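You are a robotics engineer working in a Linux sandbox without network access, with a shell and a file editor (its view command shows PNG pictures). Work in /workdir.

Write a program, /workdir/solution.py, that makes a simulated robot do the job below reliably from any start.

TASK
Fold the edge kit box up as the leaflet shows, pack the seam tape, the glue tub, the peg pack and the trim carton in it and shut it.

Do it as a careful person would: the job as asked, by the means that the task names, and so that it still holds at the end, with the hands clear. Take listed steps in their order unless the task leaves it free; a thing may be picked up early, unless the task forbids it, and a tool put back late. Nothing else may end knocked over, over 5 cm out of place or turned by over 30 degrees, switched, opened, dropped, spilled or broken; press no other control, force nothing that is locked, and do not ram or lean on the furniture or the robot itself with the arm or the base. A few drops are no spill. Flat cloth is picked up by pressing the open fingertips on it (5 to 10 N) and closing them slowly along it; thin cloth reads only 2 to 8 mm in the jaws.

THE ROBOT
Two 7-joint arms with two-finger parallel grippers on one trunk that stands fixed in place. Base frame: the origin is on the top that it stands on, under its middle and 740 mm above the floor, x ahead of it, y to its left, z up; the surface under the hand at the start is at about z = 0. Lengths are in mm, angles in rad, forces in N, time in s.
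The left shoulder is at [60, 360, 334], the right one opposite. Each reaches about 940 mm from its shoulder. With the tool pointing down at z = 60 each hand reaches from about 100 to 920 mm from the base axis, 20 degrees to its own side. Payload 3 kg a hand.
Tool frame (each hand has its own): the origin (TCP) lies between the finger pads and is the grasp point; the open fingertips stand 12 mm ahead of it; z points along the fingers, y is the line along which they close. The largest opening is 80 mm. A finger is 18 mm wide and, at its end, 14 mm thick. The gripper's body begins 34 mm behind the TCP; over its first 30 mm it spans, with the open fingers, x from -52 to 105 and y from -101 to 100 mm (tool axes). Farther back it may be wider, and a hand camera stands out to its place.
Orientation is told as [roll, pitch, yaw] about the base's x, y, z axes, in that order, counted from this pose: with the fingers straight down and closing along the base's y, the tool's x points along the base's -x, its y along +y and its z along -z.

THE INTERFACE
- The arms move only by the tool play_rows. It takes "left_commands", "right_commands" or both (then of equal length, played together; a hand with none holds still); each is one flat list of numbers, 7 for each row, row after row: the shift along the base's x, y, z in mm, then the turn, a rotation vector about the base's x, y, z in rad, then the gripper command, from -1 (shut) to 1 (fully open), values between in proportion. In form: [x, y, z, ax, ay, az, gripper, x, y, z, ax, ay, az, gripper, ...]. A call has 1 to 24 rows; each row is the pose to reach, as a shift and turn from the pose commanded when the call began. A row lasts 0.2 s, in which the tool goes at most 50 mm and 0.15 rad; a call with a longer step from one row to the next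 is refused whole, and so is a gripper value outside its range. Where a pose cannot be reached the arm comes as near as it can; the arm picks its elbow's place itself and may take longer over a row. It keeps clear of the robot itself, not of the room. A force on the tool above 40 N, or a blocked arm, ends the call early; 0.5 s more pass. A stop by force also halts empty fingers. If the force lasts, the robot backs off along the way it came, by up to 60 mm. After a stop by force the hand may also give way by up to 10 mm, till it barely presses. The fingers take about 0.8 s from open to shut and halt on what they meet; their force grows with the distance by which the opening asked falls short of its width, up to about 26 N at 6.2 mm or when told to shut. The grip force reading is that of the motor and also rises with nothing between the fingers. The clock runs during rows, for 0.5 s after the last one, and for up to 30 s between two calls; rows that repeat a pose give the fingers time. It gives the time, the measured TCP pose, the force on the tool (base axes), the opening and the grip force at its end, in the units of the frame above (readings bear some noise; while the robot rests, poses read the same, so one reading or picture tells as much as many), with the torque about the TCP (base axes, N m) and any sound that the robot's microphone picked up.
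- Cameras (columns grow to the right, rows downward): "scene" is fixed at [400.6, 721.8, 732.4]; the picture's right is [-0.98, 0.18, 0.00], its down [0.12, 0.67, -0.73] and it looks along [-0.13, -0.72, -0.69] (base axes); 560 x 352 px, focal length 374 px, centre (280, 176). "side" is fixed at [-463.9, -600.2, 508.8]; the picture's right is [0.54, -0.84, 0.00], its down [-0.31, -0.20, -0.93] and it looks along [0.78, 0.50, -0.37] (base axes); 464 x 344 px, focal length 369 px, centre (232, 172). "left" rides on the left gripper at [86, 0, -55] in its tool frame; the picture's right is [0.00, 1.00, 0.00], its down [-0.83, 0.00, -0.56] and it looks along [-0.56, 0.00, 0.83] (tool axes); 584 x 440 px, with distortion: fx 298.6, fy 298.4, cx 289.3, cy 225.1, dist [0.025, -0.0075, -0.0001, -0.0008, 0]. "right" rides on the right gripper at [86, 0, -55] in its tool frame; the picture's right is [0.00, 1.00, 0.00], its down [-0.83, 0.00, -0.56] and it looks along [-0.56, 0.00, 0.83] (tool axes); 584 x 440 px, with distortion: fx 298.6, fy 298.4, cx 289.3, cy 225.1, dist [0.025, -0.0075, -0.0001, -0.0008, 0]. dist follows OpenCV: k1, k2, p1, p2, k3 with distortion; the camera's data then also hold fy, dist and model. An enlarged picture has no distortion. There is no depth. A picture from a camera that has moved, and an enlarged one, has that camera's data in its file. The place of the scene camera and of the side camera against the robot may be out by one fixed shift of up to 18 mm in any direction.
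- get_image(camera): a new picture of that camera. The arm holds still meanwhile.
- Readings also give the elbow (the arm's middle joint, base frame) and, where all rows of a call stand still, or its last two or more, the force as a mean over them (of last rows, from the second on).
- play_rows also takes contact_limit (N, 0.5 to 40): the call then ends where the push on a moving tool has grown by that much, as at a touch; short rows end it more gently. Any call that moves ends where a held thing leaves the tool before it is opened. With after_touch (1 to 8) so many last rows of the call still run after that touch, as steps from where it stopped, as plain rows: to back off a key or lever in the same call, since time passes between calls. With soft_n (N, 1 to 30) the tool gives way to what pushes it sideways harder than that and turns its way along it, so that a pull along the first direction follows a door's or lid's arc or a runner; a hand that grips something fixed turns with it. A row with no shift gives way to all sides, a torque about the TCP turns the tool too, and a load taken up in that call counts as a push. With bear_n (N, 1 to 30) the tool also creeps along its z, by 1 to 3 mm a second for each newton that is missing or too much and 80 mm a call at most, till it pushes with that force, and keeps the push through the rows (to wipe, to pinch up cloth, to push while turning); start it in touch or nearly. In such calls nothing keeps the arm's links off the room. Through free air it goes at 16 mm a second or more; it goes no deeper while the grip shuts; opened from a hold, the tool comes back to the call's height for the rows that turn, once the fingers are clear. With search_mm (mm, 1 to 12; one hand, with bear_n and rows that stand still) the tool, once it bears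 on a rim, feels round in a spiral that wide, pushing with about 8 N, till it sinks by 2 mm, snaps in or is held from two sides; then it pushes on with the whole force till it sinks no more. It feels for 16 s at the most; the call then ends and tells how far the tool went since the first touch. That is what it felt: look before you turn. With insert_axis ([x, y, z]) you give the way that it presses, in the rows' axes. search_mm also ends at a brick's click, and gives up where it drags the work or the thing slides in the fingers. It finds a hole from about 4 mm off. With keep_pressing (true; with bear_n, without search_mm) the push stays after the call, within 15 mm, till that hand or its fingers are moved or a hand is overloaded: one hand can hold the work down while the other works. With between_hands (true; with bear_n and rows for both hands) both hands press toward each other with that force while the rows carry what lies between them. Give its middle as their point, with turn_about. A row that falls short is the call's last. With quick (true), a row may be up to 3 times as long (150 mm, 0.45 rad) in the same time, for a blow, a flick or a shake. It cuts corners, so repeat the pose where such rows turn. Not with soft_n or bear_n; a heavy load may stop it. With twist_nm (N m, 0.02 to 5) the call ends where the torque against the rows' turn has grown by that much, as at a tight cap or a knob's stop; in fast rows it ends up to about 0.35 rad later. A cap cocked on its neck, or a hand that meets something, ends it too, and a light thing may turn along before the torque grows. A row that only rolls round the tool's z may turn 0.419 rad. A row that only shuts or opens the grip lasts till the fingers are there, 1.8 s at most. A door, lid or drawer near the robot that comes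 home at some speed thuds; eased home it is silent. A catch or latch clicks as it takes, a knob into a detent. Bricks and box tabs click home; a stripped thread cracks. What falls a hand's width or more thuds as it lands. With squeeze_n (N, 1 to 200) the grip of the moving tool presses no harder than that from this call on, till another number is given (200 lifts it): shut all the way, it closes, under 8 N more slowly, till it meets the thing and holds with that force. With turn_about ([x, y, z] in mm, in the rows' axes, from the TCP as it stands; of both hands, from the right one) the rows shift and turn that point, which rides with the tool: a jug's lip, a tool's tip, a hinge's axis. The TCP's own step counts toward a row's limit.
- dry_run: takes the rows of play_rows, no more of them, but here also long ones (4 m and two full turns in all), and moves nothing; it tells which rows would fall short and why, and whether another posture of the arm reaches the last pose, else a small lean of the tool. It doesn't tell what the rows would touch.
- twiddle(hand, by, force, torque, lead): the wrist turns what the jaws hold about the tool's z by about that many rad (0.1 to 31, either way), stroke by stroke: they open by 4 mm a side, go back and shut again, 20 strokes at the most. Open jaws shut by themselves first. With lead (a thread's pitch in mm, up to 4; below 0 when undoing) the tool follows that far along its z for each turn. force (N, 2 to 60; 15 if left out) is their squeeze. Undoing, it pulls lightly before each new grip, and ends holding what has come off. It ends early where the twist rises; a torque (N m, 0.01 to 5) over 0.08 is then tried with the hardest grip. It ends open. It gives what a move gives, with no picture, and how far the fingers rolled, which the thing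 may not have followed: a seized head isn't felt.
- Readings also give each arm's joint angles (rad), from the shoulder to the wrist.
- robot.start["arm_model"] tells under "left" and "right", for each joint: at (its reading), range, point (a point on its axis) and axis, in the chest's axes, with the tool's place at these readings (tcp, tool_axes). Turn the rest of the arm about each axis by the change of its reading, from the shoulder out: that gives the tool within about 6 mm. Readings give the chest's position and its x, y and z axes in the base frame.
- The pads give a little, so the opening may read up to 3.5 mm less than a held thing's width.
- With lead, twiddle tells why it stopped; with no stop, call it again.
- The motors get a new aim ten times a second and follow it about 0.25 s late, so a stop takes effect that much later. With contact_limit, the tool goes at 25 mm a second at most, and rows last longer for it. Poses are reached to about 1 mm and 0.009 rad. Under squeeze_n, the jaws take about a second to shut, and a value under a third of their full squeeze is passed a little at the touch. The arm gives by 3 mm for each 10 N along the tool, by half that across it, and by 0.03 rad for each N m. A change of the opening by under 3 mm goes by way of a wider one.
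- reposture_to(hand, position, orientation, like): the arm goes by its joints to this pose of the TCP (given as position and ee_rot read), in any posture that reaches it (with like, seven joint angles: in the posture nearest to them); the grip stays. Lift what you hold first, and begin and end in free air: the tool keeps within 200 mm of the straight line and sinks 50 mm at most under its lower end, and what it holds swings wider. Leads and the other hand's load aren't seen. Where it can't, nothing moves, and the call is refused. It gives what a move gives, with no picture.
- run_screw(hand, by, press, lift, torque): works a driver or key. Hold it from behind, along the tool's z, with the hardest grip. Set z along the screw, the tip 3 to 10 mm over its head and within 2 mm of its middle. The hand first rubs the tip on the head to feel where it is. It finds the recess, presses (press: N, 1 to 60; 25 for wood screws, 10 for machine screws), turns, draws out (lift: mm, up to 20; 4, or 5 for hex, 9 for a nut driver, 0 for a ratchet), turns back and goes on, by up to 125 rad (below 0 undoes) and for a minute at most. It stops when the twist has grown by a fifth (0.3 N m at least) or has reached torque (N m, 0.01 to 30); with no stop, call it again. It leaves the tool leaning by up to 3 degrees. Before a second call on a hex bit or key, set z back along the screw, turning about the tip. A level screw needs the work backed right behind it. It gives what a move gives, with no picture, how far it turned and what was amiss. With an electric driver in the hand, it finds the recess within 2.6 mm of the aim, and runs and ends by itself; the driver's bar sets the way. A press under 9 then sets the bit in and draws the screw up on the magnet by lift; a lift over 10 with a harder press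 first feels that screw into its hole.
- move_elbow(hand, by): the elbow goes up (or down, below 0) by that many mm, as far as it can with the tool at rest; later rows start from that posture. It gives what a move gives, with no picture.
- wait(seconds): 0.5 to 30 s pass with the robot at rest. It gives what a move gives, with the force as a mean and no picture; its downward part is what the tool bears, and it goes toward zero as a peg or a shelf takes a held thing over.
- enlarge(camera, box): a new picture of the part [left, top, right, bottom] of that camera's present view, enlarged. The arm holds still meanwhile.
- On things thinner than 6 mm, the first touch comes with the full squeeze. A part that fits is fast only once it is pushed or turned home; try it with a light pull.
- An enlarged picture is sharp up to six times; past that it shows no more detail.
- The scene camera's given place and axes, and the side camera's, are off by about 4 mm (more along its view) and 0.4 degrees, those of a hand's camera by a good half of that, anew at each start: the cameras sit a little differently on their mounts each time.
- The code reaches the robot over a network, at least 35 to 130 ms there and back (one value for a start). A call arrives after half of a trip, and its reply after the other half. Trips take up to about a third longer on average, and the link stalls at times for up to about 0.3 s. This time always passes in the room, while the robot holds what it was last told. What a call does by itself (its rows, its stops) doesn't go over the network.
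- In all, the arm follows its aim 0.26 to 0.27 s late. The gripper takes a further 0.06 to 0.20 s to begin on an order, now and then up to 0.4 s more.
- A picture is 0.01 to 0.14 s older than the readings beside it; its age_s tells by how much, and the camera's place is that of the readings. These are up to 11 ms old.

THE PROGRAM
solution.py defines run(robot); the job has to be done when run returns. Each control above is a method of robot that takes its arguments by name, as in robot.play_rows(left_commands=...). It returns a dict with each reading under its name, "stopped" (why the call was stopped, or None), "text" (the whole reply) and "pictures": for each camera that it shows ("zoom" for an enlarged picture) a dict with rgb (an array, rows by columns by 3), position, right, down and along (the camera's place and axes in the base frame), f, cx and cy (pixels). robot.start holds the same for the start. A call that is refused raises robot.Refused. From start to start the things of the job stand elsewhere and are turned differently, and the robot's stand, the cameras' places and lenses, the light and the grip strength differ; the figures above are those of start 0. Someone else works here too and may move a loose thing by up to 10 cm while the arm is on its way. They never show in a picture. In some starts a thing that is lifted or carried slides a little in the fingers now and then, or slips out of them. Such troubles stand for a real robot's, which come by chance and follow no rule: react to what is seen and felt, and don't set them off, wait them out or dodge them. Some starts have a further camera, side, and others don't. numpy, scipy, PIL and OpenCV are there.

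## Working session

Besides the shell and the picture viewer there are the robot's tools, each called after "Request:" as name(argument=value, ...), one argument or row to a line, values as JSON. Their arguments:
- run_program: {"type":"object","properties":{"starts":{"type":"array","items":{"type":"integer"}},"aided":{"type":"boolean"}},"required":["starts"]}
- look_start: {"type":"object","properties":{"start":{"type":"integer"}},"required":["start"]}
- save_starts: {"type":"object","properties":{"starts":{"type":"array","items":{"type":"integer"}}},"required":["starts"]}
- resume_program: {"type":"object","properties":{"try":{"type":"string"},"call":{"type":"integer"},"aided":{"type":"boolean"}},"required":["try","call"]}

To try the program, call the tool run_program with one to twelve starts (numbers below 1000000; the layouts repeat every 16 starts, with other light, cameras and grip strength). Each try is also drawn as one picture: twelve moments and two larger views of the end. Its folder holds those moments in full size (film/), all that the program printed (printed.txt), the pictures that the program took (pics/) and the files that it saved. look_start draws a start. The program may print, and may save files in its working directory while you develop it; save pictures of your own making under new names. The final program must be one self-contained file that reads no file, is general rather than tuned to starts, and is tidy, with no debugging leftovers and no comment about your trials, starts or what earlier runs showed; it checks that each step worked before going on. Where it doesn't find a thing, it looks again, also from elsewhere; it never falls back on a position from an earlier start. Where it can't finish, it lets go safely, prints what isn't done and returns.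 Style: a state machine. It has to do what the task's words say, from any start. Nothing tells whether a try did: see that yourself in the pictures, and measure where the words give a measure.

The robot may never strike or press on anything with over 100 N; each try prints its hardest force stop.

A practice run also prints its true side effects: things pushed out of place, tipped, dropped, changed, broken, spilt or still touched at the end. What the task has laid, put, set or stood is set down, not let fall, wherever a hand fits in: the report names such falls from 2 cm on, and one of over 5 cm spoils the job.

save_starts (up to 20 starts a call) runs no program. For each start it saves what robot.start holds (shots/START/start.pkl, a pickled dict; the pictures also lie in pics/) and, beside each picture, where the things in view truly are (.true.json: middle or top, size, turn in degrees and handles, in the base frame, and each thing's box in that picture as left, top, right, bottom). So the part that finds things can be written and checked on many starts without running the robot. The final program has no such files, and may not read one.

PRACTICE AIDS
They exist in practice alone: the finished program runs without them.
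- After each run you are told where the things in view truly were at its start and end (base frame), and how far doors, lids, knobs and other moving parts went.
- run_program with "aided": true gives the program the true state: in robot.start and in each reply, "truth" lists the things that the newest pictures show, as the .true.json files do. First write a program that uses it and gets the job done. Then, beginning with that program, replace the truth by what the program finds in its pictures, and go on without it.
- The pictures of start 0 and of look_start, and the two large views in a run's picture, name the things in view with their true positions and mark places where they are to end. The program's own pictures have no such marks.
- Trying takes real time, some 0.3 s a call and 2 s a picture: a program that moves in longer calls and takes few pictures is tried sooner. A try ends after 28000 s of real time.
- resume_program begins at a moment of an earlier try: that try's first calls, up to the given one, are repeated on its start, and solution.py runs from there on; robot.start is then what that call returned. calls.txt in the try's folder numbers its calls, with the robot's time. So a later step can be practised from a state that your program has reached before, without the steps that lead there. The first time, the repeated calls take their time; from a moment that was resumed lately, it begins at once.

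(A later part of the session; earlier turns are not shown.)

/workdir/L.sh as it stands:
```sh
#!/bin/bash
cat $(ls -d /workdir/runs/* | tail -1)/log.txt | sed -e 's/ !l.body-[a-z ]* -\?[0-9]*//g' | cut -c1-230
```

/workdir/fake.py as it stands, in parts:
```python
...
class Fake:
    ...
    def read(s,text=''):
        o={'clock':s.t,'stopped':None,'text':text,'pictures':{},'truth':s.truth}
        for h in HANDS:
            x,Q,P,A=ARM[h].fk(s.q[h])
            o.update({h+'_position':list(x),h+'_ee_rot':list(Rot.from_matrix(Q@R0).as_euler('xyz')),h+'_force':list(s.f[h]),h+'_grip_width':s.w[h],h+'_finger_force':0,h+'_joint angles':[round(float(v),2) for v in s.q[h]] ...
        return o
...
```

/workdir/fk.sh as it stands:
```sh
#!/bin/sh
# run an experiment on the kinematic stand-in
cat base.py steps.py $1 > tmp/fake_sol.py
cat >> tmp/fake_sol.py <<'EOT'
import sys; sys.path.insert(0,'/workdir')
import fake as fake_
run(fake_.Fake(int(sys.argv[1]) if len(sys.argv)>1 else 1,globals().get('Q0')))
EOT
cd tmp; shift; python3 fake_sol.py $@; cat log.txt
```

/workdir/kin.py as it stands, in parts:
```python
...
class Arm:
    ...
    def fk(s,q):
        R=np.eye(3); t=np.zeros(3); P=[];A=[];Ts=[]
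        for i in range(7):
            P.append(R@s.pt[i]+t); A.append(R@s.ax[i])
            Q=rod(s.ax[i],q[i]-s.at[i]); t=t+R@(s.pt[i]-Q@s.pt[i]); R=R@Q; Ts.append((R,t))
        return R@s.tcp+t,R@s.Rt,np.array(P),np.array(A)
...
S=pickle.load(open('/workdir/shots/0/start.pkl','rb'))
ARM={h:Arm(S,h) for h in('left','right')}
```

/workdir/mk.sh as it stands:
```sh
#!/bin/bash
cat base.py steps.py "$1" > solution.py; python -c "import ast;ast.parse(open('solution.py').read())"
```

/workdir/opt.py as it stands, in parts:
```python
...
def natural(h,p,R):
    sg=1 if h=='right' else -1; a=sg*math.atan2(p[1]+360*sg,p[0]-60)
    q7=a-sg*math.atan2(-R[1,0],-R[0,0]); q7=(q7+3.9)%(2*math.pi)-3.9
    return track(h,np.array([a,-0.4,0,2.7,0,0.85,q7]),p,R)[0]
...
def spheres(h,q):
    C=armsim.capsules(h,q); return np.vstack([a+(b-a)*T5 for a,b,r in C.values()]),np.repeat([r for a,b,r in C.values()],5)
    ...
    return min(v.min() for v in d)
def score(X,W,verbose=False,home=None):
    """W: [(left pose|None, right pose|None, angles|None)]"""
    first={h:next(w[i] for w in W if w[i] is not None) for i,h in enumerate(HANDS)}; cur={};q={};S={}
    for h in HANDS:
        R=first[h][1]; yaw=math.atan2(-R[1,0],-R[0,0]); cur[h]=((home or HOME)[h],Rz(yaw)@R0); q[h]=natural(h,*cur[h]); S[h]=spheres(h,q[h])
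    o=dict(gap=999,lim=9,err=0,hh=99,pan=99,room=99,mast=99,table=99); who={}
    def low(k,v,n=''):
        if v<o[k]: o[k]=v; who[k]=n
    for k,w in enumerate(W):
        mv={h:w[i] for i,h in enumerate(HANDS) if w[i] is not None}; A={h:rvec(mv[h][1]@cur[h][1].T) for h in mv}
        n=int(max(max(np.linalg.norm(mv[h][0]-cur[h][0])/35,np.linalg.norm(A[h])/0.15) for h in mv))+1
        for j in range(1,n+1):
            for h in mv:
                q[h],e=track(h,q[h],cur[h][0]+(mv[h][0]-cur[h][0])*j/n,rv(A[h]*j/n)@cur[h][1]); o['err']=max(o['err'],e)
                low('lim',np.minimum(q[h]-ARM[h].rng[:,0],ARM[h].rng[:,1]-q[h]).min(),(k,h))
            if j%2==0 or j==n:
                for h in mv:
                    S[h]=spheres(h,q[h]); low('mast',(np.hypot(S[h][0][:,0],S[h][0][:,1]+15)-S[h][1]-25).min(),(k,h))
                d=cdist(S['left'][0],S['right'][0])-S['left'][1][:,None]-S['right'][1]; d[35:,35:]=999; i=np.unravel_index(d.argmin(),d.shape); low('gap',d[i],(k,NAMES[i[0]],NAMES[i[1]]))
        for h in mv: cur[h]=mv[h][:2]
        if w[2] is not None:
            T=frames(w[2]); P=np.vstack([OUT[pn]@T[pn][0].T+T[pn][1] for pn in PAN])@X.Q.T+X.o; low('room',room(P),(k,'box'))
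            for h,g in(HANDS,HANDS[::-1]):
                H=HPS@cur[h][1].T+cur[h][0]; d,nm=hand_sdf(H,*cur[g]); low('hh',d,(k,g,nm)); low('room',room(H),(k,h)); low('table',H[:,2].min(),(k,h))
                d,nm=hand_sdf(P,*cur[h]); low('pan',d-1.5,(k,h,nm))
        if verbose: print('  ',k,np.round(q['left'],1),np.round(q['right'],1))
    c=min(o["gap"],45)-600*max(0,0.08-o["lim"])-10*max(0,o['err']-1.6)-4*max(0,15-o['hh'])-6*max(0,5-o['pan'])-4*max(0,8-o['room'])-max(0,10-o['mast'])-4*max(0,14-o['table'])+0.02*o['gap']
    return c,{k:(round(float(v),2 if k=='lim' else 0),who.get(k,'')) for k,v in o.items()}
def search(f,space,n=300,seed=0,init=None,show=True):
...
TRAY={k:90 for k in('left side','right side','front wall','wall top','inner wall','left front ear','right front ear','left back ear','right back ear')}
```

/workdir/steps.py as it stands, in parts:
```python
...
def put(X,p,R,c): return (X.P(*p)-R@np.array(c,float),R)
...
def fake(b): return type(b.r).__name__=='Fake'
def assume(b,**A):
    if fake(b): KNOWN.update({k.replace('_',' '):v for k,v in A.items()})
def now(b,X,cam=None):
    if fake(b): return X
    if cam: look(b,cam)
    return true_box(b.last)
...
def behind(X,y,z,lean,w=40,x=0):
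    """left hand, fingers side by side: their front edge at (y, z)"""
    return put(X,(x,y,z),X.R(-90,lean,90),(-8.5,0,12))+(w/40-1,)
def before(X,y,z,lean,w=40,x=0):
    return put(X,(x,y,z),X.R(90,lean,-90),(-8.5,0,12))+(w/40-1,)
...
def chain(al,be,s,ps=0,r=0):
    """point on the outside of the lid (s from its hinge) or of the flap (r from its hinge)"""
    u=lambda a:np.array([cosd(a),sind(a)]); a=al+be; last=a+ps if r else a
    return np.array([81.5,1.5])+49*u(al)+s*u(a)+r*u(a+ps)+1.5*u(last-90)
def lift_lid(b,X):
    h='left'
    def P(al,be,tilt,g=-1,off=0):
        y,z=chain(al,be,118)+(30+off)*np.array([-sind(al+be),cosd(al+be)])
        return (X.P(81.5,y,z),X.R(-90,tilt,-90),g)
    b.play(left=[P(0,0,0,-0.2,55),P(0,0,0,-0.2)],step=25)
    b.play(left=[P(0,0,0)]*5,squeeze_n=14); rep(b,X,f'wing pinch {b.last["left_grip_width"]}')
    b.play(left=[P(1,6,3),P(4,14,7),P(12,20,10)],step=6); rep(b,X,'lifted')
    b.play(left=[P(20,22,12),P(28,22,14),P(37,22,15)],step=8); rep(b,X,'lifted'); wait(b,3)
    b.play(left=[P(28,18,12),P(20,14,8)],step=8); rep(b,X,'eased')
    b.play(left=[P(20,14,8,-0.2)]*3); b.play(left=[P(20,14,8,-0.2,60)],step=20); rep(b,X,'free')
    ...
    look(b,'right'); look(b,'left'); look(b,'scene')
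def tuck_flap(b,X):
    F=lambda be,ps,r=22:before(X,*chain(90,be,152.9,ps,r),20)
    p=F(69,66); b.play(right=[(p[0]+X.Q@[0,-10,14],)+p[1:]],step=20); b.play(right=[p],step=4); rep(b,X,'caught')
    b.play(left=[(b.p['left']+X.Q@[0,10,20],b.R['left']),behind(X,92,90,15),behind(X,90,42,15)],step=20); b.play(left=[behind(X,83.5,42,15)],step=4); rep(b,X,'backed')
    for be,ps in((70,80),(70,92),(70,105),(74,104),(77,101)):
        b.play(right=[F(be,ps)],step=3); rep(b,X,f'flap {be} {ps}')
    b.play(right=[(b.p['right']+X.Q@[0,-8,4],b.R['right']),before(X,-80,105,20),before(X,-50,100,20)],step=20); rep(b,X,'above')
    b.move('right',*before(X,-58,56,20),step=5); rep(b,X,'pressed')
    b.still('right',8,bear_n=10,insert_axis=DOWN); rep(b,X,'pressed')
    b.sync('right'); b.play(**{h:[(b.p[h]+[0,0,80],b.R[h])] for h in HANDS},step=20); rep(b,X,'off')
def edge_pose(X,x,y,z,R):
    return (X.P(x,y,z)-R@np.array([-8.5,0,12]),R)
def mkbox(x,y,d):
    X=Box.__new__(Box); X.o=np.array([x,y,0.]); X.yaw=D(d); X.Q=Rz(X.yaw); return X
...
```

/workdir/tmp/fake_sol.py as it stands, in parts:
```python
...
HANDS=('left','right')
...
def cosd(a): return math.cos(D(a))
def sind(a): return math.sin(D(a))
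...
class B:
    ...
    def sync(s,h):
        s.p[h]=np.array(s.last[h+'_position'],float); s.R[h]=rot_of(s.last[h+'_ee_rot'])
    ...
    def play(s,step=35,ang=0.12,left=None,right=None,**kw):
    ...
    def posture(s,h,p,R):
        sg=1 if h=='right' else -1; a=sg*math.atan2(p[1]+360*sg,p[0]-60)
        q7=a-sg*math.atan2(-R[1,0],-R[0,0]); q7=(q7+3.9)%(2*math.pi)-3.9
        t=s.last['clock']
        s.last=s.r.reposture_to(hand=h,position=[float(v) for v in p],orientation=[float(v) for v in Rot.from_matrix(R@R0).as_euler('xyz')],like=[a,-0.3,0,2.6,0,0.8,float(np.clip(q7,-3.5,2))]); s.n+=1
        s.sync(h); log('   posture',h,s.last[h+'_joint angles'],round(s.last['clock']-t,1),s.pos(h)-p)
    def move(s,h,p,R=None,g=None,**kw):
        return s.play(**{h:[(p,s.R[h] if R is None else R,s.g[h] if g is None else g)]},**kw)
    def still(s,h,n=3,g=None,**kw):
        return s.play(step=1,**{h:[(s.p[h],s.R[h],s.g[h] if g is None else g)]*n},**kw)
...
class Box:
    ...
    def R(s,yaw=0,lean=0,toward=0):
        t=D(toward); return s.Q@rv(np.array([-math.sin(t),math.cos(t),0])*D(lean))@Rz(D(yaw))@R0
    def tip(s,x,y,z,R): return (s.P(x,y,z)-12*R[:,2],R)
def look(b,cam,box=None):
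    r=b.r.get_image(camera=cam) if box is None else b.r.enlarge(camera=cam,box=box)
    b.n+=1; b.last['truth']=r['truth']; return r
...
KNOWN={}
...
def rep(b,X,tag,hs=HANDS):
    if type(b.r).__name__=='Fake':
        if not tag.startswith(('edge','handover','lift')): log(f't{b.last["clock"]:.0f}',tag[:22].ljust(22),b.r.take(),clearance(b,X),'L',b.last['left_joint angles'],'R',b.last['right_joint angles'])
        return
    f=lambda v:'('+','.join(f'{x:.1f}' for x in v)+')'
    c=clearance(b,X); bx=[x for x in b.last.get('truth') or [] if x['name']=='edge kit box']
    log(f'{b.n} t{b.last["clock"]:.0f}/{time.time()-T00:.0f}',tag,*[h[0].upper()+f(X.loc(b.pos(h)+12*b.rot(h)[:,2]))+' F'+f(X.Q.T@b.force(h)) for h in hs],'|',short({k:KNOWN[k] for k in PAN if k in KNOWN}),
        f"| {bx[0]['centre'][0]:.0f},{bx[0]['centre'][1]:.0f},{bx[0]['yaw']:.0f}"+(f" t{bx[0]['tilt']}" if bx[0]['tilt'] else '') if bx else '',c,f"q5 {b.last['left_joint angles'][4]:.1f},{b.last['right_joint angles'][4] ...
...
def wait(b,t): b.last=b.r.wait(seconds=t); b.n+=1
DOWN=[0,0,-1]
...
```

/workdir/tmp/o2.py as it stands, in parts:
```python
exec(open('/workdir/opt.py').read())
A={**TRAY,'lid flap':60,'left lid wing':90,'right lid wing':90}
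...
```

```bash
cd /workdir
tail -28 runs/051_start1/calls.txt | head -16; python3 - <<'E'
s=open('steps.py').read()
i=s.index("def lift_lid(b,X):"); j=s.index("def tuck_flap")
s=s[:i]+'''def lift_lid(b,X,a0=0,b0=0,ps=61,yaw=0):
    def P(al,be,d,g=-1,off=0):
        y,z=chain(al,be,153)-1.5*np.array([sind(al+be),-cosd(al+be)])+(28+off)*np.array([cosd(d),sind(d)])
        return (X.P(0,y,z),X.R(yaw,90-d,90),g)
    d=max(80,a0+b0+ps+8)
    b.play(left=[P(a0,b0,d,-0.1,60),P(a0,b0,d,-0.1)],step=25)
    b.play(left=[P(a0,b0,d)]*4,squeeze_n=200); rep(b,X,f'flap pinch {b.last["left_grip_width"]}')
    b.play(left=[P(a0+5,12,d+5),P(25,20,100),P(40,24,112)],step=8); rep(b,X,'lifted')
    b.play(left=[P(55,24,122),P(70,24,132)],step=10); rep(b,X,'lifted'); wait(b,3)
    b.play(left=[P(55,18,120),P(40,12,110)],step=10); rep(b,X,'eased')
    b.play(left=[P(40,12,110,0.3)]*3); b.play(left=[P(40,12,100,0.3,60)],step=20); rep(b,X,'free')
def corner(X,al,be,s,lean):
    return behind(X,*chain(al,be,s),lean)
def swing(b,X,a0,b0,s=100):
    y,z=chain(a0,b0,153)
    b.play(left=[behind(X,y+45,z+70,15),behind(X,y+35,z-25,22)],step=25)
    low=lambda al,be:behind(X,*(chain(al,be,153)-14*np.array([cosd(68),sind(68)])),22)
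    b.play(left=[low(a0,b0),low(a0+8,b0+6),low(48,18)],step=10); rep(b,X,'raise 66')
    b.play(left=[corner(X,60,20,138,22),corner(X,70,22,130,22),corner(X,85,22,118,22),corner(X,90,25,110,22)],step=12); rep(b,X,'raise 115')
    b.play(left=[corner(X,90,36,s,20)],step=8); rep(b,X,'swing 36')
    b.still('right',3,g=-0.3); b.play(right=[(b.p['right']-50*b.R['right'][:,2],b.R['right']),before(X,-125,110,15)],step=20); look(b,'right'); rep(b,X,'holder off')
    for t in(48,58,68): b.play(left=[corner(X,90,t,s,15)],step=8); rep(b,X,f'swing {t}',['left'])
    look(b,'right'); look(b,'left'); look(b,'scene')
'''+s[j:]
open('steps.py','w').write(s)
E
cat > e.py <<'E'
Q0={'left':[0.12,-0.53,0.3,2.75,0.19,0.92,-1.66],'right':[0.95,0.41,-0.1,2.42,2.19,0.25,-2.52]}
@safe
def run(b):
    X=mkbox(321,30,-20); assume(b,left_side=90,right_side=90,front_wall=90,wall_top=90,inner_wall=90,left_front_ear=90,right_front_ear=90,left_back_ear=90,right_back_ear=90,lid_flap=60,left_lid_wing=90,right_lid_wing=90)
    X=now(b,X,'left')
    if fake(b): KNOWN.clear()
    b.posture('left',X.P(0,220,270),X.R(0))
    lift_lid(b,X,12,3)
    b.play(left=[(X.P(0,220,290),X.R(-90))]); X=now(b,X,'left'); rep(b,X,'seen')
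    swing(b,X,KNOWN.get('back wall',27),KNOWN.get('lid',6))
    if fake(b): tuck_flap(b,X)
E
./fk.sh e.py | cut -c1-220 | tail -24; ./mk.sh e.py
```

```text
232 502.2 s play_rows
233 504.8 s play_rows
234 505.0 s get_image
235 510.0 s play_rows
236 513.8 s play_rows
237 517.2 s play_rows
238 520.3 s play_rows
239 523.9 s wait
240 526.6 s play_rows
241 529.2 s play_rows
242 531.3 s play_rows
243 536.7 s play_rows
244 537.8 s play_rows
245 537.9 s get_image
246 541.3 s play_rows
247 542.5 s play_rows
   posture left [0.35, -0.51, 0.0, 2.75, 0.0, 0.9, 0.0] 4 [-0.  0. -0.]
t10 flap pinch 0.0         gap 147 hand/l6  L [0.41, 0.09, -0.18, 2.8, 0.44, 0.29, -0.54] R [0.95, 0.41, -0.1, 2.42, 2.19, 0.25, -2.52]
t25 eased                  gap -49 l7/fore  L [0.41, -0.25, 0.1, 2.79, -0.5, 0.72, 0.55] R [0.95, 0.41, -0.1, 2.42, 2.19, 0.25, -2.52]
t29 free                   gap 106 hand/l6  L [0.49, -0.43, -0.01, 2.77, -0.24, 0.84, 0.29] R [0.95, 0.41, -0.1, 2.42, 2.19, 0.25, -2.52]
t33 seen                   gap 115 hand/l6  L [0.8, -0.6, -0.44, 2.71, -0.29, 1.0, -1.34] R [0.95, 0.41, -0.1, 2.42, 2.19, 0.25, -2.52]
t41 raise 66               gap 183 hand/bulge  L [1.16, -0.37, -0.9, 2.84, 0.18, 0.56, -1.77] R [0.95, 0.41, -0.1, 2.42, 2.19, 0.25, -2.52]
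t44 raise 115              gap 53 hand/l6  L [1.58, -0.2, -0.85, 2.79, 0.57, 0.39, -1.71] R [0.95, 0.41, -0.1, 2.42, 2.19, 0.25, -2.52]
t46 swing 36               gap 47 hand/l6  L [1.68, -0.09, -0.88, 2.76, 0.73, 0.37, -1.79] R [0.95, 0.41, -0.1, 2.42, 2.19, 0.25, -2.52]
t50 holder off             gap 31 bulge/bulge  L [1.68, -0.09, -0.88, 2.76, 0.73, 0.37, -1.79] R [0.96, -0.1, 0.14, 2.96, 1.09, 0.05, -1.2]
t51 swing 48               gap 47 bulge/bulge  L [1.72, 0.01, -0.84, 2.72, 0.71, 0.36, -1.7] R [0.96, -0.1, 0.14, 2.96, 1.09, 0.05, -1.2]
t53 swing 58               gap 32 bulge/bulge  L [1.73, 0.1, -0.8, 2.68, 0.89, 0.37, -1.82] R [0.96, -0.1, 0.14, 2.96, 1.09, 0.05, -1.2]
t54 swing 68               gap 25 bulge/bulge  L [1.71, 0.18, -0.74, 2.64, 1.05, 0.39, -1.92] R [0.96, -0.1, 0.14, 2.96, 1.09, 0.05, -1.2]
t58 caught                 gap -77 bulge/bulge  L [1.71, 0.18, -0.74, 2.64, 1.05, 0.39, -1.92] R [1.03, 0.12, 0.1, 2.68, 1.83, 0.02, -1.92]
t62 backed                 gap -56 bulge/bulge  L [1.52, 0.32, -0.73, 2.66, 1.35, 0.46, -2.39] R [1.03, 0.12, 0.1, 2.68, 1.83, 0.02, -1.92]
t63 flap 70 80             gap 0 bulge/bulge  L [1.52, 0.32, -0.73, 2.66, 1.35, 0.46, -2.39] R [1.04, 0.15, 0.08, 2.65, 1.9, 0.02, -2.0]
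t64 flap 70 92             gap -4 bulge/bulge  L [1.52, 0.32, -0.73, 2.66, 1.35, 0.46, -2.39] R [1.04, 0.16, 0.08, 2.64, 1.91, 0.02, -2.0]
t65 flap 70 105            gap -8 bulge/bulge  L [1.52, 0.32, -0.73, 2.66, 1.35, 0.46, -2.39] R [1.05, 0.18, 0.08, 2.62, 1.9, 0.02, -2.0]
t66 flap 74 104            gap -13 bulge/bulge  L [1.52, 0.32, -0.73, 2.66, 1.35, 0.46, -2.39] R [1.07, 0.21, 0.04, 2.6, 2.02, 0.03, -2.13]
t67 flap 77 101            gap -14 bulge/bulge  L [1.52, 0.32, -0.73, 2.66, 1.35, 0.46, -2.39] R [1.1, 0.24, 0.01, 2.58, 2.1, 0.04, -2.21]
t70 above                  gap -2 bulge/bulge  L [1.52, 0.32, -0.73, 2.66, 1.35, 0.46, -2.39] R [1.02, 0.12, 0.12, 2.67, 1.56, 0.01, -1.64]
t72 pressed                gap -26 bulge/bulge  L [1.52, 0.32, -0.73, 2.66, 1.35, 0.46, -2.39] R [1.11, 0.28, -0.0, 2.54, 2.11, 0.05, -2.22]
t74 pressed                gap -26 bulge/bulge  L [1.52, 0.32, -0.73, 2.66, 1.35, 0.46, -2.39] R [1.11, 0.28, -0.0, 2.54, 2.11, 0.05, -2.22]
t76 off                    gap -15 bulge/bulge  L [1.55, -0.13, -0.91, 2.82, 0.44, 0.36, -1.69] R [0.98, -0.05, 0.13, 2.82, 1.04, 0.05, -1.15]
```

```bash
cd /workdir && python3 - <<'E'
s=open('steps.py').read()
s=s.replace("P(25,20,100),P(40,24,112)]","P(25,20,97),P(40,22,105)]").replace("[P(55,24,122),P(70,24,132)]","[P(52,22,110),P(64,22,115)]").replace("[P(55,18,120),P(40,12,110)]","[P(50,18,108),P(38,12,100)]").replace("P(40,12,110,0.3)","P(38,12,100,0.3)").replace("P(40,12,100,0.3,60)","P(38,12,95,0.3,60)")
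open('steps.py','w').write(s)
E
./fk.sh e.py | cut -c1-120 | head -4; ./mk.sh e.py
```

```text
   posture left [0.35, -0.51, 0.0, 2.75, 0.0, 0.9, 0.0] 4 [-0.  0. -0.]
t10 flap pinch 0.0         gap 147 hand/l6  L [0.41, 0.09, -0.18, 2.8, 0.44, 0.29, -0.54] R [0.95, 0.41, -0.1, 2.42, 2.1
t24 eased                  gap 15 hand/l6  L [0.42, -0.27, -0.02, 2.83, -0.31, 0.62, 0.32] R [0.95, 0.41, -0.1, 2.42, 2.
t28 free                   gap 122 hand/l6  L [0.48, -0.44, -0.08, 2.79, -0.17, 0.8, 0.18] R [0.95, 0.41, -0.1, 2.42, 2.
```

Request:
resume_program(
  try="051_start1",
  call=245,
  aided=true,
)

```text
start 1: the program ran to its end; ended at 595 s after 25 calls; force stops 0; side effects: edge box lid is still touched; picture: runs/052_start1/film.png
truly, at the start (base frame, mm): edge kit box middle [246.0, -175.0, 2.0], turned 19.0 degrees; seam tape middle [248.0, -511.0, 10.0], turned 173.0 degrees; edge kit box inside top [245.0, -173.0, 3.0], turned 19.0 degrees; glue tub middle [141.0, -576.0, 12.0], turned -8.0 degrees; peg pack middle [412.0, -487.0, 11.0], turned 135.0 degrees; trim carton middle [255.0, -629.0, 10.0], turned 100.0 degrees; box leaflet middle [570.0, -217.0, 133.0], turned -91.0 degrees; edge kit box right back ear middle [316.0, -39.0, 2.0], turned to 0.0 degrees (shut 90.0, open 0.0); edge kit box inner wall middle [299.0, -328.0, 2.0], turned to 0.0 degrees (shut 90.0, open 0.0); edge kit box right side middle [351.0, -138.0, 2.0], turned to 0.0 degrees (shut 90.0, open 0.0); edge kit box wall top middle [290.0, -302.0, 2.0], turned to -0.0 degrees (shut 90.0, open 0.0); edge kit box right front ear middle [386.0, -240.0, 2.0], turned to -0.0 degrees (shut 90.0, open 0.0); edge kit box right lid wing middle [272.0,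 57.0, 2.0], turned to 0.0 degrees (shut 90.0, open 0.0); edge kit box front wall middle [280.0, -275.0, 2.0], turned to -0.0 degrees (shut 90.0, open 0.0); edge kit box left front ear middle [176.0, -313.0, 2.0], turned to -0.0 degrees (shut 90.0, open 0.0); edge kit box back wall middle [211.0, -75.0, 2.0], turned to -0.0 degrees (shut 90.0, open 0.0)
truly, at the end (base frame, mm): edge kit box middle [318.0, 22.0, 2.0], turned -20.0 degrees; seam tape middle [248.0, -511.0, 10.0], turned 173.0 degrees; edge kit box inside top [319.0, 24.0, 3.0], turned -20.0 degrees; glue tub middle [141.0, -576.0, 12.0], turned -8.0 degrees; peg pack middle [412.0, -487.0, 11.0], turned 135.0 degrees; trim carton middle [255.0, -629.0, 10.0], turned 100.0 degrees; edge kit box lid middle [322.0, 33.0, 82.0], turned to 65.4 degrees (shut 90.0, open 0.0); edge kit box lid flap middle [292.0, -50.0, 104.0], turned to 51.3 degrees (shut 90.0, open 0.0); edge kit box wall top middle [291.0, -52.0, 51.0], turned to 89.6 degrees (shut 90.0, open 0.0); edge kit box left lid wing middle [241.0, 51.0, 66.0], turned to 89.9 degrees (shut 90.0, open 0.0); edge kit box right lid wing middle [395.0, -5.0, 66.0], turned to 89.7 degrees (shut 90.0, open 0.0); edge kit box back wall middle [345.0, 99.0, 26.0], turned to 90.5 degrees (shut 90.0, open 0.0); edge kit box front wall middle [290.0, -55.0, 26.0], turned to 89.4 degrees (shut 90.0, open 0.0); edge kit box inner wall middle [293.0, -48.0, 26.0], turned to 89.6 degrees (shut 90.0, open 0.0); edge kit box left side middle [236.0, 52.0, 26.0], turned to 89.2 degrees (shut 90.0, open 0.0); edge kit box right side middle [400.0, -7.0, 26.0], turned to 89.5 degrees (shut 90.0, open 0.0)
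truly, parts that move: edge kit box right back ear turns from 90 (shut) to 0 (open) degrees: 0 at the start, 0 to 92.4 on the way, 92.2 at the end; edge kit box inner wall turns from 90 (shut) to 0 (open) degrees: 0 at the start, 0 to 89.6 on the way, 89.6 at the end; edge kit box right side turns from 90 (shut) to 0 (open) degrees: 0 at the start, 0 to 90.3 on the way, 89.5 at the end; edge kit box wall top turns from 90 (shut) to 0 (open) degrees: -0 at the start, -0 to 89.7 on the way, 89.6 at the end; edge kit box right front ear turns from 90 (shut) to 0 (open) degrees: -0 at the start, -0 to -0 on the way, -0 at the end; edge kit box right lid wing turns from 90 (shut) to 0 (open) degrees: 0 at the start, 0 to 90.9 on the way, 89.7 at the end; edge kit box front wall turns from 90 (shut) to 0 (open) degrees: -0 at the start, -0 to 89.4 on the way, 89.4 at the end; edge kit box left front ear turns from 90 (shut) to 0 (open) degrees: -0 at the start, -0 to 89.6 on the way, 89.6 at the end
```

```bash
cd /workdir && cat > L2.sh <<'E'
#!/bin/bash
./L.sh | sed -e 's/RS=.. //; s/LS=.. //; s/RFE=.. //; s/LFE=.. //; s/FW=.. //; s/WT=.. //; s/IW=.. //; s/!r.cam-right front ear 2//'
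E
chmod +x L2.sh; ./L2.sh; ls runs/052*/pics
```

```text
   posture left [0.34, -0.513, 0.012, 2.754, 0.009, 0.899, -0.002] 3.7 [-0.1 -0.5 -0.5]
4 t548/94 flap pinch 2.9 L(0.1,279.9,68.1) F(0.1,-0.8,0.1) R(86.4,-44.5,25.4) F(0.0,0.9,-0.4) | RBE=92 LBE=91 BW=12 LID=3 RLW=90 LLW=90 LF=69 | 321,31,-20   q5 0.4,2.2 e
5 t552/106 lifted L(-0.7,188.0,184.1) F(-1.5,1.3,1.3) R(86.4,-45.3,24.8) F(-0.2,-2.9,-1.9) | RBE=92 LBE=91 BW=12 LID=18 RLW=90 LLW=90 LF=45 | 320,30,-20   q5 -0.3,2.2 el
6 t555/111 lifted L(0.4,107.8,214.4) F(-0.7,1.4,0.6) R(86.5,-45.0,25.2) F(-0.0,-2.0,-1.1) | RBE=92 LBE=91 BW=12 LID=21 RLW=90 LLW=90 LF=30 | 320,30,-20   q5 -0.4,2.2 el 
8 t563/127 eased L(0.4,216.2,165.5) F(-0.0,-0.5,-0.8) R(86.6,-44.9,25.5) F(1.1,-1.1,-0.3) | RBE=92 LBE=91 BW=12 LID=10 RLW=90 LLW=90 LF=51 | 320,30,-20 t1   q5 -0.3,2.2 
10 t567/133 free L(0.7,213.1,224.4) F(0.1,-0.5,0.2) R(86.6,-44.9,25.4) F(-0.4,0.5,-0.5) | RBE=92 LBE=91 BW=12 LID=6 RLW=90 LLW=90 LF=51 | 321,30,-20 t1   q5 -0.2,2.2 el 
12 t572/140 seen L(-0.3,219.8,279.0) F(0.9,0.1,-0.5) R(86.6,-45.2,25.4) F(0.5,-0.3,-0.1) | RBE=92 LBE=91 BW=26 LID=6 RLW=90 LLW=90 LF=51 | 321,30,-20 t1   q5 -0.3,2.2 el
14 t579/150 raise 66 L(0.1,182.2,161.7) F(-0.8,-0.5,-0.8) R(86.7,-45.2,25.6) F(-0.2,-0.2,0.2) | RBE=92 LBE=91 BW=26 LID=12 RLW=90 LLW=90 LF=51 | 320,30,-20   q5 0.2,2.2 
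15 t583/156 raise 115 L(-0.1,45.4,148.1) F(-0.7,0.5,1.1) R(86.6,-45.4,25.2) F(1.0,-1.1,-2.2) | RBE=92 LBE=91 BW=90 LID=24 RLW=90 LLW=90 LF=51 | 320,30,-20 t1   q5 0.6,2.
16 t585/158 swing 36 L(0.2,32.5,130.4) F(-0.5,-0.4,1.8) R(86.6,-45.3,25.1) F(-0.0,-0.5,-2.1) | RBE=92 LBE=91 BW=90 LID=35 RLW=90 LLW=90 LF=51 | 320,30,-20 t1   q5 0.8,2.
19 t589/165 holder off L(0.3,32.5,130.4) F(0.4,-0.1,1.4) R(-0.5,-133.7,106.3) F(-0.5,-0.6,-0.2) | RBE=92 LBE=91 BW=90 LID=34 RLW=90 LLW=90 LF=51 | 320,28,-20  q5 0.8,1.2 el 637
20 t591/166 swing 48 L(-0.0,17.2,116.7) F(-0.1,-0.0,0.2) | RBE=92 LBE=91 BW=90 LID=45 RLW=90 LLW=90 LF=51 | 319,25,-20  q5 0.7,1.2 el 603
21 t592/168 swing 58 L(-0.2,5.5,103.3) F(-0.3,0.9,1.4) | RBE=92 LBE=91 BW=90 LID=55 RLW=90 LLW=90 LF=51 | 318,23,-20  q5 0.8,1.2 el 577
22 t594/170 swing 68 L(-0.7,-2.5,87.4) F(-0.7,0.9,1.8) | RBE=92 LBE=91 BW=90 LID=66 RLW=90 LLW=90 LF=51 | 318,22,-20  q5 0.9,1.2 el 563
299_left.json
299_left.png
300_left.json
300_left.png
312_left.json
312_left.png
320_right.json
320_right.png
324_right.json
324_right.png
325_left.json
325_left.png
326_scene.json
326_scene.png
```

```bash
cd /workdir && cat > mont.py <<'E'
import sys
from PIL import Image
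a=[Image.open(p).convert('RGB') for p in sys.argv[1:]]
n=len(a); c=min(n,2) if n<5 else 3; w=max(x.width for x in a); h=max(x.height for x in a)
o=Image.new('RGB',(w*c,h*((n+c-1)//c)))
for i,x in enumerate(a): o.paste(x,(w*(i%c),h*(i//c)))
o.save('/workdir/tmp/v.png')
E
python3 mont.py runs/052_start1/pics/{312_left,320_right,324_right,325_left}.png
```

```text
(no output)
```

View /workdir/tmp/v.png

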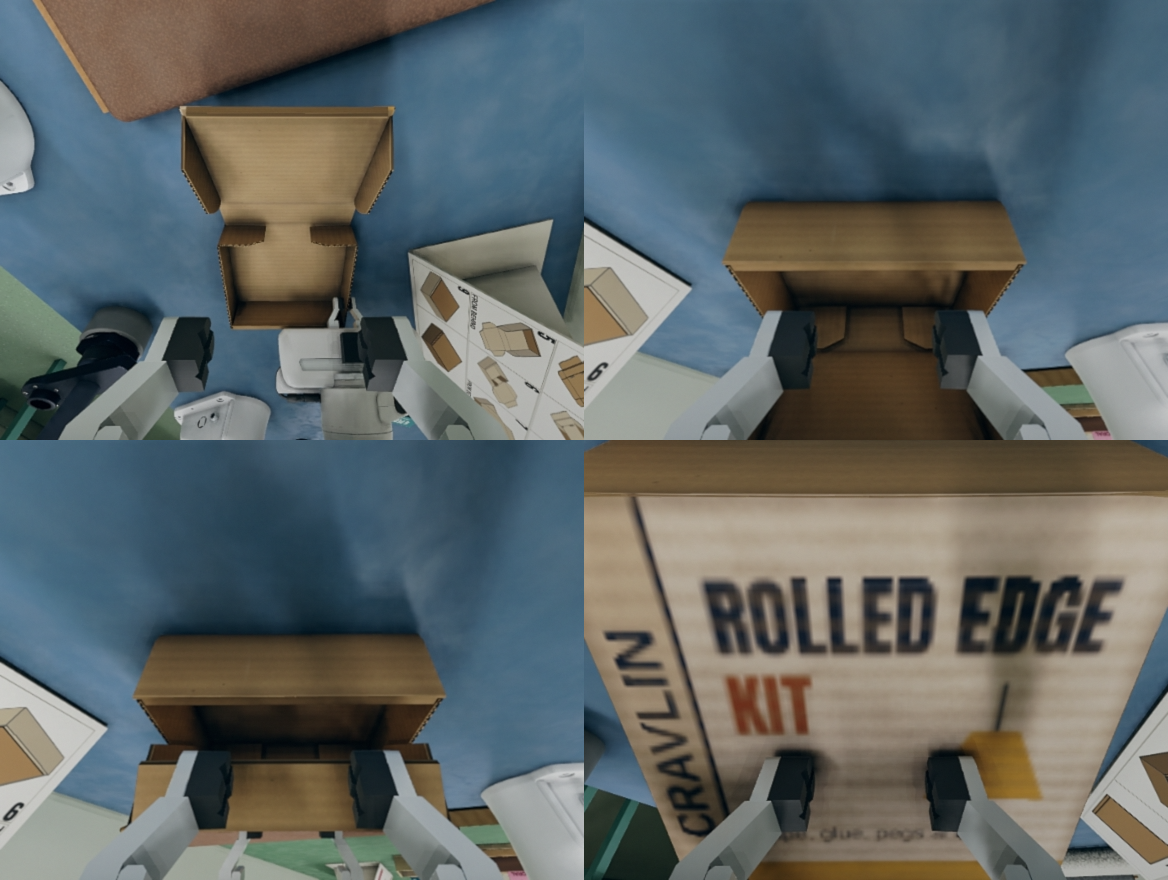

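```bash
cd /workdir
tail -14 runs/052_start1/calls.txt; python3 - <<'E'
s=open('opt.py').read()
s=s.replace("def score(X,W,verbose=False,home=None):","def score(X,W,verbose=False,home=None,q0=None):")
s=s.replace("q[h]=natural(h,*cur[h]); S[h]=spheres(h,q[h])","q[h]=natural(h,*cur[h])\n        if q0: q[h]=np.array(q0[h],float); cur[h]=ARM[h].fk(q[h])[:2]\n        S[h]=spheres(h,q[h])")
open('opt.py','w').write(s)
E
cat > tmp/o3.py <<'E'
exec(open('/workdir/opt.py').read())
A={**TRAY,'lid flap':60,'left lid wing':90,'right lid wing':90,'back wall':90}
q0={'left':[1.68,-0.09,-0.88,2.76,0.73,0.37,-1.79],'right':[0.95,0.41,-0.1,2.42,2.19,0.25,-2.52]}
X=mkbox(320,30,-20)
def f(s,xl,ll,xr,lr,lb,yr,tr,xb):
    RR=X.R(yr,lr,tr); Rp=lambda y,z:put(X,(xr,y,z),RR,(0,0,12))
    W=[(None,X.tip(86.5,-70,70,X.R(90,28,-90)),None),(None,Rp(-135,110),None),(behind(X,*chain(90,66,s),ll,x=xl),None,{**A,'lid':66}),(None,Rp(-95,112),{**A,'lid':66}),(behind(X,84,42,lb,x=xb),None,{**A,'lid':68}),
       (None,Rp(-75,72),{**A,'lid':77,'lid flap':100}),(None,Rp(-60,95),None),(None,Rp(-55,55),{**A,'lid':90,'lid flap':90})]
    return score(X,W,q0=q0)
search(f,dict(s=(50,100),xl=(-50,30),ll=(0,25),xr=(-30,50),lr=(0,35),lb=(0,30),yr=(70,110),tr=(-180,0),xb=(-50,40)),n=400,seed=int(sys.argv[1]))
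E
time (python3 tmp/o3.py 1 > tmp/a.txt & python3 tmp/o3.py 2 > tmp/b.txt; wait); cat tmp/a.txt tmp/b.txt
```

```text
257 571.7 s get_image
258 575.2 s play_rows
259 579.2 s play_rows
260 582.9 s play_rows
261 584.6 s play_rows
262 586.0 s play_rows
263 589.1 s play_rows
264 589.2 s get_image
265 590.6 s play_rows
266 592.1 s play_rows
267 594.0 s play_rows
268 594.1 s get_image
269 594.3 s get_image
270 594.4 s get_image
47 {'s': 93, 'xl': -50, 'll': 19, 'xr': 50, 'lr': 35, 'lb': 29, 'yr': 107, 'tr': -65, 'xb': -14} 
     gap=79 lim=0.18 err=1 hh=91 pan=28 room=21(2, 'box') mast=99 table=36
47 {'s': 79, 'xl': -7, 'll': 6, 'xr': 50, 'lr': 35, 'lb': 30, 'yr': 99, 'tr': -57, 'xb': -32} 
     gap=79 lim=0.2 err=1 hh=69 pan=25 room=21(2, 'box') mast=99 table=34
real	0m7.817s
user	0m15.150s
sys	0m0.117s
```

```bash
cd /workdir && python3 - <<'E'
s=open('steps.py').read()
i=s.index("def tuck_flap"); j=s.index("def edge_pose")
s=s[:i]+'''def tuck_flap(b,X,ps=51):
    Rp=lambda X,y,z:put(X,(35,y,z),X.R(90,33,-68),(-8.5,0,12))+(-1,)
    b.still('right',3,g=-0.3); b.play(right=[X.tip(86.5,-70,70,X.R(90,28,-90)),Rp(X,-125,110)],step=20); rep(b,X,'holder off')
    for t in(48,58,66): b.play(left=[behind(X,*chain(90,t,93),15,x=-20*(t-36)/30)],step=8)
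    X=now(b,X,'right'); rep(b,X,'swung')
    F=lambda be,ps,r=24:Rp(X,*chain(90,be,152.9,ps,r))
    p=F(67,ps+4); b.play(right=[(p[0]+X.Q@[0,-8,14],)+p[1:]],step=20); b.play(right=[p],step=4); rep(b,X,'caught')
    b.play(left=[(b.p['left']+X.Q@[0,10,20],b.R['left']),behind(X,95,90,22,x=-10),behind(X,92,36,22,x=-10)],step=20); b.play(left=[behind(X,83.5,36,22,x=-10)],step=4); rep(b,X,'backed')
    for be,ps in((69,68),(70,80),(70,92),(70,105),(74,104),(77,101),(80,98)):
        b.play(right=[F(be,ps)],step=3); rep(b,X,f'flap {be} {ps}')
    b.play(right=[(b.p['right']+X.Q@[0,-8,4],b.R['right']),Rp(X,-80,100)],step=20); rep(b,X,'above'); wait(b,3); look(b,'right'); rep(b,X,'above')
    b.play(right=[Rp(X,-50,98)],step=20)
    b.move('right',*Rp(X,-50,58),step=5); rep(b,X,'pressed')
    b.still('right',8,bear_n=10,insert_axis=DOWN); rep(b,X,'pressed')
    b.sync('right'); b.play(**{h:[(b.p[h]+[0,0,80],b.R[h])] for h in HANDS},step=20); look(b,'right'); rep(b,X,'off')
    for k in range(3): wait(b,20); rep(b,X,'later')
'''+s[j:]
open('steps.py','w').write(s)
E
cat > e.py <<'E'
Q0={'left':[1.68,-0.09,-0.88,2.76,0.73,0.37,-1.79],'right':[0.95,0.41,-0.1,2.42,2.19,0.25,-2.52]}
@safe
def run(b):
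    X=mkbox(320,30,-20)
    tuck_flap(b,X)
E
./fk.sh e.py | cut -c1-120 ; ./mk.sh e.py
```

```text
t4 holder off             gap 48 hand/l6  L [1.68, -0.09, -0.88, 2.76, 0.73, 0.37, -1.79] R [0.84, -0.08, -0.06, 2.86, 1
t8 swung                  gap 71 bulge/l6  L [1.74, 0.12, -0.75, 2.71, 1.04, 0.34, -1.91] R [0.84, -0.08, -0.06, 2.86, 1
t12 caught                 gap 41 bulge/l6  L [1.74, 0.12, -0.75, 2.71, 1.04, 0.34, -1.91] R [0.87, 0.05, -0.03, 2.73, 1
t16 backed                 gap 66 bulge/l6  L [1.54, 0.36, -0.8, 2.67, 1.53, 0.6, -2.59] R [0.87, 0.05, -0.03, 2.73, 1.7
t17 flap 69 68             gap 81 bulge/bulge  L [1.54, 0.36, -0.8, 2.67, 1.53, 0.6, -2.59] R [0.87, 0.09, -0.03, 2.71, 
t19 flap 70 80             gap 78 bulge/bulge  L [1.54, 0.36, -0.8, 2.67, 1.53, 0.6, -2.59] R [0.87, 0.12, -0.03, 2.69, 
t20 flap 70 92             gap 74 bulge/bulge  L [1.54, 0.36, -0.8, 2.67, 1.53, 0.6, -2.59] R [0.87, 0.14, -0.03, 2.68, 
t21 flap 70 105            gap 69 bulge/bulge  L [1.54, 0.36, -0.8, 2.67, 1.53, 0.6, -2.59] R [0.88, 0.15, -0.03, 2.66, 
t22 flap 74 104            gap 70 bulge/bulge  L [1.54, 0.36, -0.8, 2.67, 1.53, 0.6, -2.59] R [0.87, 0.18, -0.03, 2.65, 
t23 flap 77 101            gap 73 bulge/bulge  L [1.54, 0.36, -0.8, 2.67, 1.53, 0.6, -2.59] R [0.87, 0.21, -0.03, 2.64, 
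t24 flap 80 98             gap 75 bulge/bulge  L [1.54, 0.36, -0.8, 2.67, 1.53, 0.6, -2.59] R [0.87, 0.23, -0.04, 2.64, 
t26 above                  gap 82 bulge/bulge  L [1.54, 0.36, -0.8, 2.67, 1.53, 0.6, -2.59] R [0.87, 0.05, -0.03, 2.73, 
t29 above                  gap 999   L [1.54, 0.36, -0.8, 2.67, 1.53, 0.6, -2.59] R [0.87, 0.05, -0.03, 2.73, 1.75, 0.4,
t33 pressed                gap 54 bulge/bulge  L [1.54, 0.36, -0.8, 2.67, 1.53, 0.6, -2.59] R [0.88, 0.25, -0.02, 2.59, 
t35 pressed                gap 55 bulge/bulge  L [1.54, 0.36, -0.8, 2.67, 1.53, 0.6, -2.59] R [0.88, 0.25, -0.02, 2.59, 
t38 off                    gap 56 bulge/bulge  L [1.59, -0.12, -0.95, 2.83, 0.8, 0.38, -2.02] R [0.89, -0.03, -0.01, 2.7
t58 later                  gap 999   L [1.59, -0.12, -0.95, 2.83, 0.8, 0.38, -2.02] R [0.89, -0.03, -0.01, 2.71, 1.55, 0
t78 later                  gap 999   L [1.59, -0.12, -0.95, 2.83, 0.8, 0.38, -2.02] R [0.89, -0.03, -0.01, 2.71, 1.55, 0
t98 later                  gap 999   L [1.59, -0.12, -0.95, 2.83, 0.8, 0.38, -2.02] R [0.89, -0.03, -0.01, 2.71, 1.55, 0
```

Request:
resume_program(
  try="052_start1",
  call=261,
  aided=true,
)

```text
start 1: the program ran to its end; ended at 686 s after 28 calls; force stops 0; side effects: edge box lid is still touched; picture: runs/053_start1/film.png
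truly, at the start (base frame, mm): edge kit box middle [246.0, -175.0, 2.0], turned 19.0 degrees; seam tape middle [248.0, -511.0, 10.0], turned 173.0 degrees; edge kit box inside top [245.0, -173.0, 3.0], turned 19.0 degrees; glue tub middle [141.0, -576.0, 12.0], turned -8.0 degrees; peg pack middle [412.0, -487.0, 11.0], turned 135.0 degrees; trim carton middle [255.0, -629.0, 10.0], turned 100.0 degrees; box leaflet middle [570.0, -217.0, 133.0], turned -91.0 degrees; edge kit box right back ear middle [316.0, -39.0, 2.0], turned to 0.0 degrees (shut 90.0, open 0.0); edge kit box inner wall middle [299.0, -328.0, 2.0], turned to 0.0 degrees (shut 90.0, open 0.0); edge kit box right side middle [351.0, -138.0, 2.0], turned to 0.0 degrees (shut 90.0, open 0.0); edge kit box wall top middle [290.0, -302.0, 2.0], turned to -0.0 degrees (shut 90.0, open 0.0); edge kit box right front ear middle [386.0, -240.0, 2.0], turned to -0.0 degrees (shut 90.0, open 0.0); edge kit box right lid wing middle [272.0, 57.0, 2.0], turned to 0.0 degrees (shut 90.0, open 0.0); edge kit box front wall middle [280.0, -275.0, 2.0], turned to -0.0 degrees (shut 90.0, open 0.0); edge kit box left front ear middle [176.0, -313.0, 2.0], turned to -0.0 degrees (shut 90.0, open 0.0); edge kit box back wall middle [211.0, -75.0, 2.0], turned to -0.0 degrees (shut 90.0, open 0.0)
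truly, at the end (base frame, mm): edge kit box middle [296.0, 0.0, 2.0], turned -20.0 degrees; seam tape middle [248.0, -511.0, 10.0], turned 173.0 degrees; edge kit box inside top [296.0, 1.0, 3.0], turned -20.0 degrees; glue tub middle [141.0, -576.0, 12.0], turned -8.0 degrees; peg pack middle [412.0, -487.0, 11.0], turned 135.0 degrees; trim carton middle [255.0, -629.0, 10.0], turned 100.0 degrees; edge kit box lid middle [329.0, 93.0, 117.0], turned to 44.5 degrees (shut 90.0, open 0.0); edge kit box left lid wing middle [246.0, 103.0, 117.0], turned to 89.3 degrees (shut 90.0, open 0.0); edge kit box wall top middle [269.0, -74.0, 51.0], turned to 89.5 degrees (shut 90.0, open 0.0); edge kit box lid flap middle [319.0, 64.0, 198.0], turned to 64.4 degrees (shut 90.0, open 0.0); edge kit box right lid wing middle [400.0, 47.0, 117.0], turned to 89.7 degrees (shut 90.0, open 0.0); edge kit box back wall middle [328.0, 90.0, 22.0], turned to 54.1 degrees (shut 90.0, open 0.0); edge kit box inner wall middle [270.0, -71.0, 26.0], turned to 89.7 degrees (shut 90.0, open 0.0); edge kit box front wall middle [268.0, -77.0, 26.0], turned to 89.4 degrees (shut 90.0, open 0.0); edge kit box right side middle [377.0, -30.0, 26.0], turned to 89.3 degrees (shut 90.0, open 0.0); edge kit box left back ear middle [267.0, 94.0, 26.0], turned to 88.9 degrees (shut 90.0, open 0.0)
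truly, parts that move: edge kit box right back ear turns from 90 (shut) to 0 (open) degrees: 0 at the start, 0 to 92.4 on the way, 89.2 at the end; edge kit box inner wall turns from 90 (shut) to 0 (open) degrees: 0 at the start, 0 to 89.7 on the way, 89.7 at the end; edge kit box right side turns from 90 (shut) to 0 (open) degrees: 0 at the start, 0 to 90 on the way, 89.3 at the end; edge kit box wall top turns from 90 (shut) to 0 (open) degrees: -0 at the start, -0 to 89.6 on the way, 89.5 at the end; edge kit box right front ear turns from 90 (shut) to 0 (open) degrees: -0 at the start, -0 to -0 on the way, -0 at the end; edge kit box right lid wing turns from 90 (shut) to 0 (open) degrees: 0 at the start, 0 to 89.8 on the way, 89.7 at the end; edge kit box front wall turns from 90 (shut) to 0 (open) degrees: -0 at the start, -0 to 89.4 on the way, 89.4 at the end; edge kit box left front ear turns from 90 (shut) to 0 (open) degrees: -0 at the start, -0 to 89.6 on the way, 89.6 at the end
```

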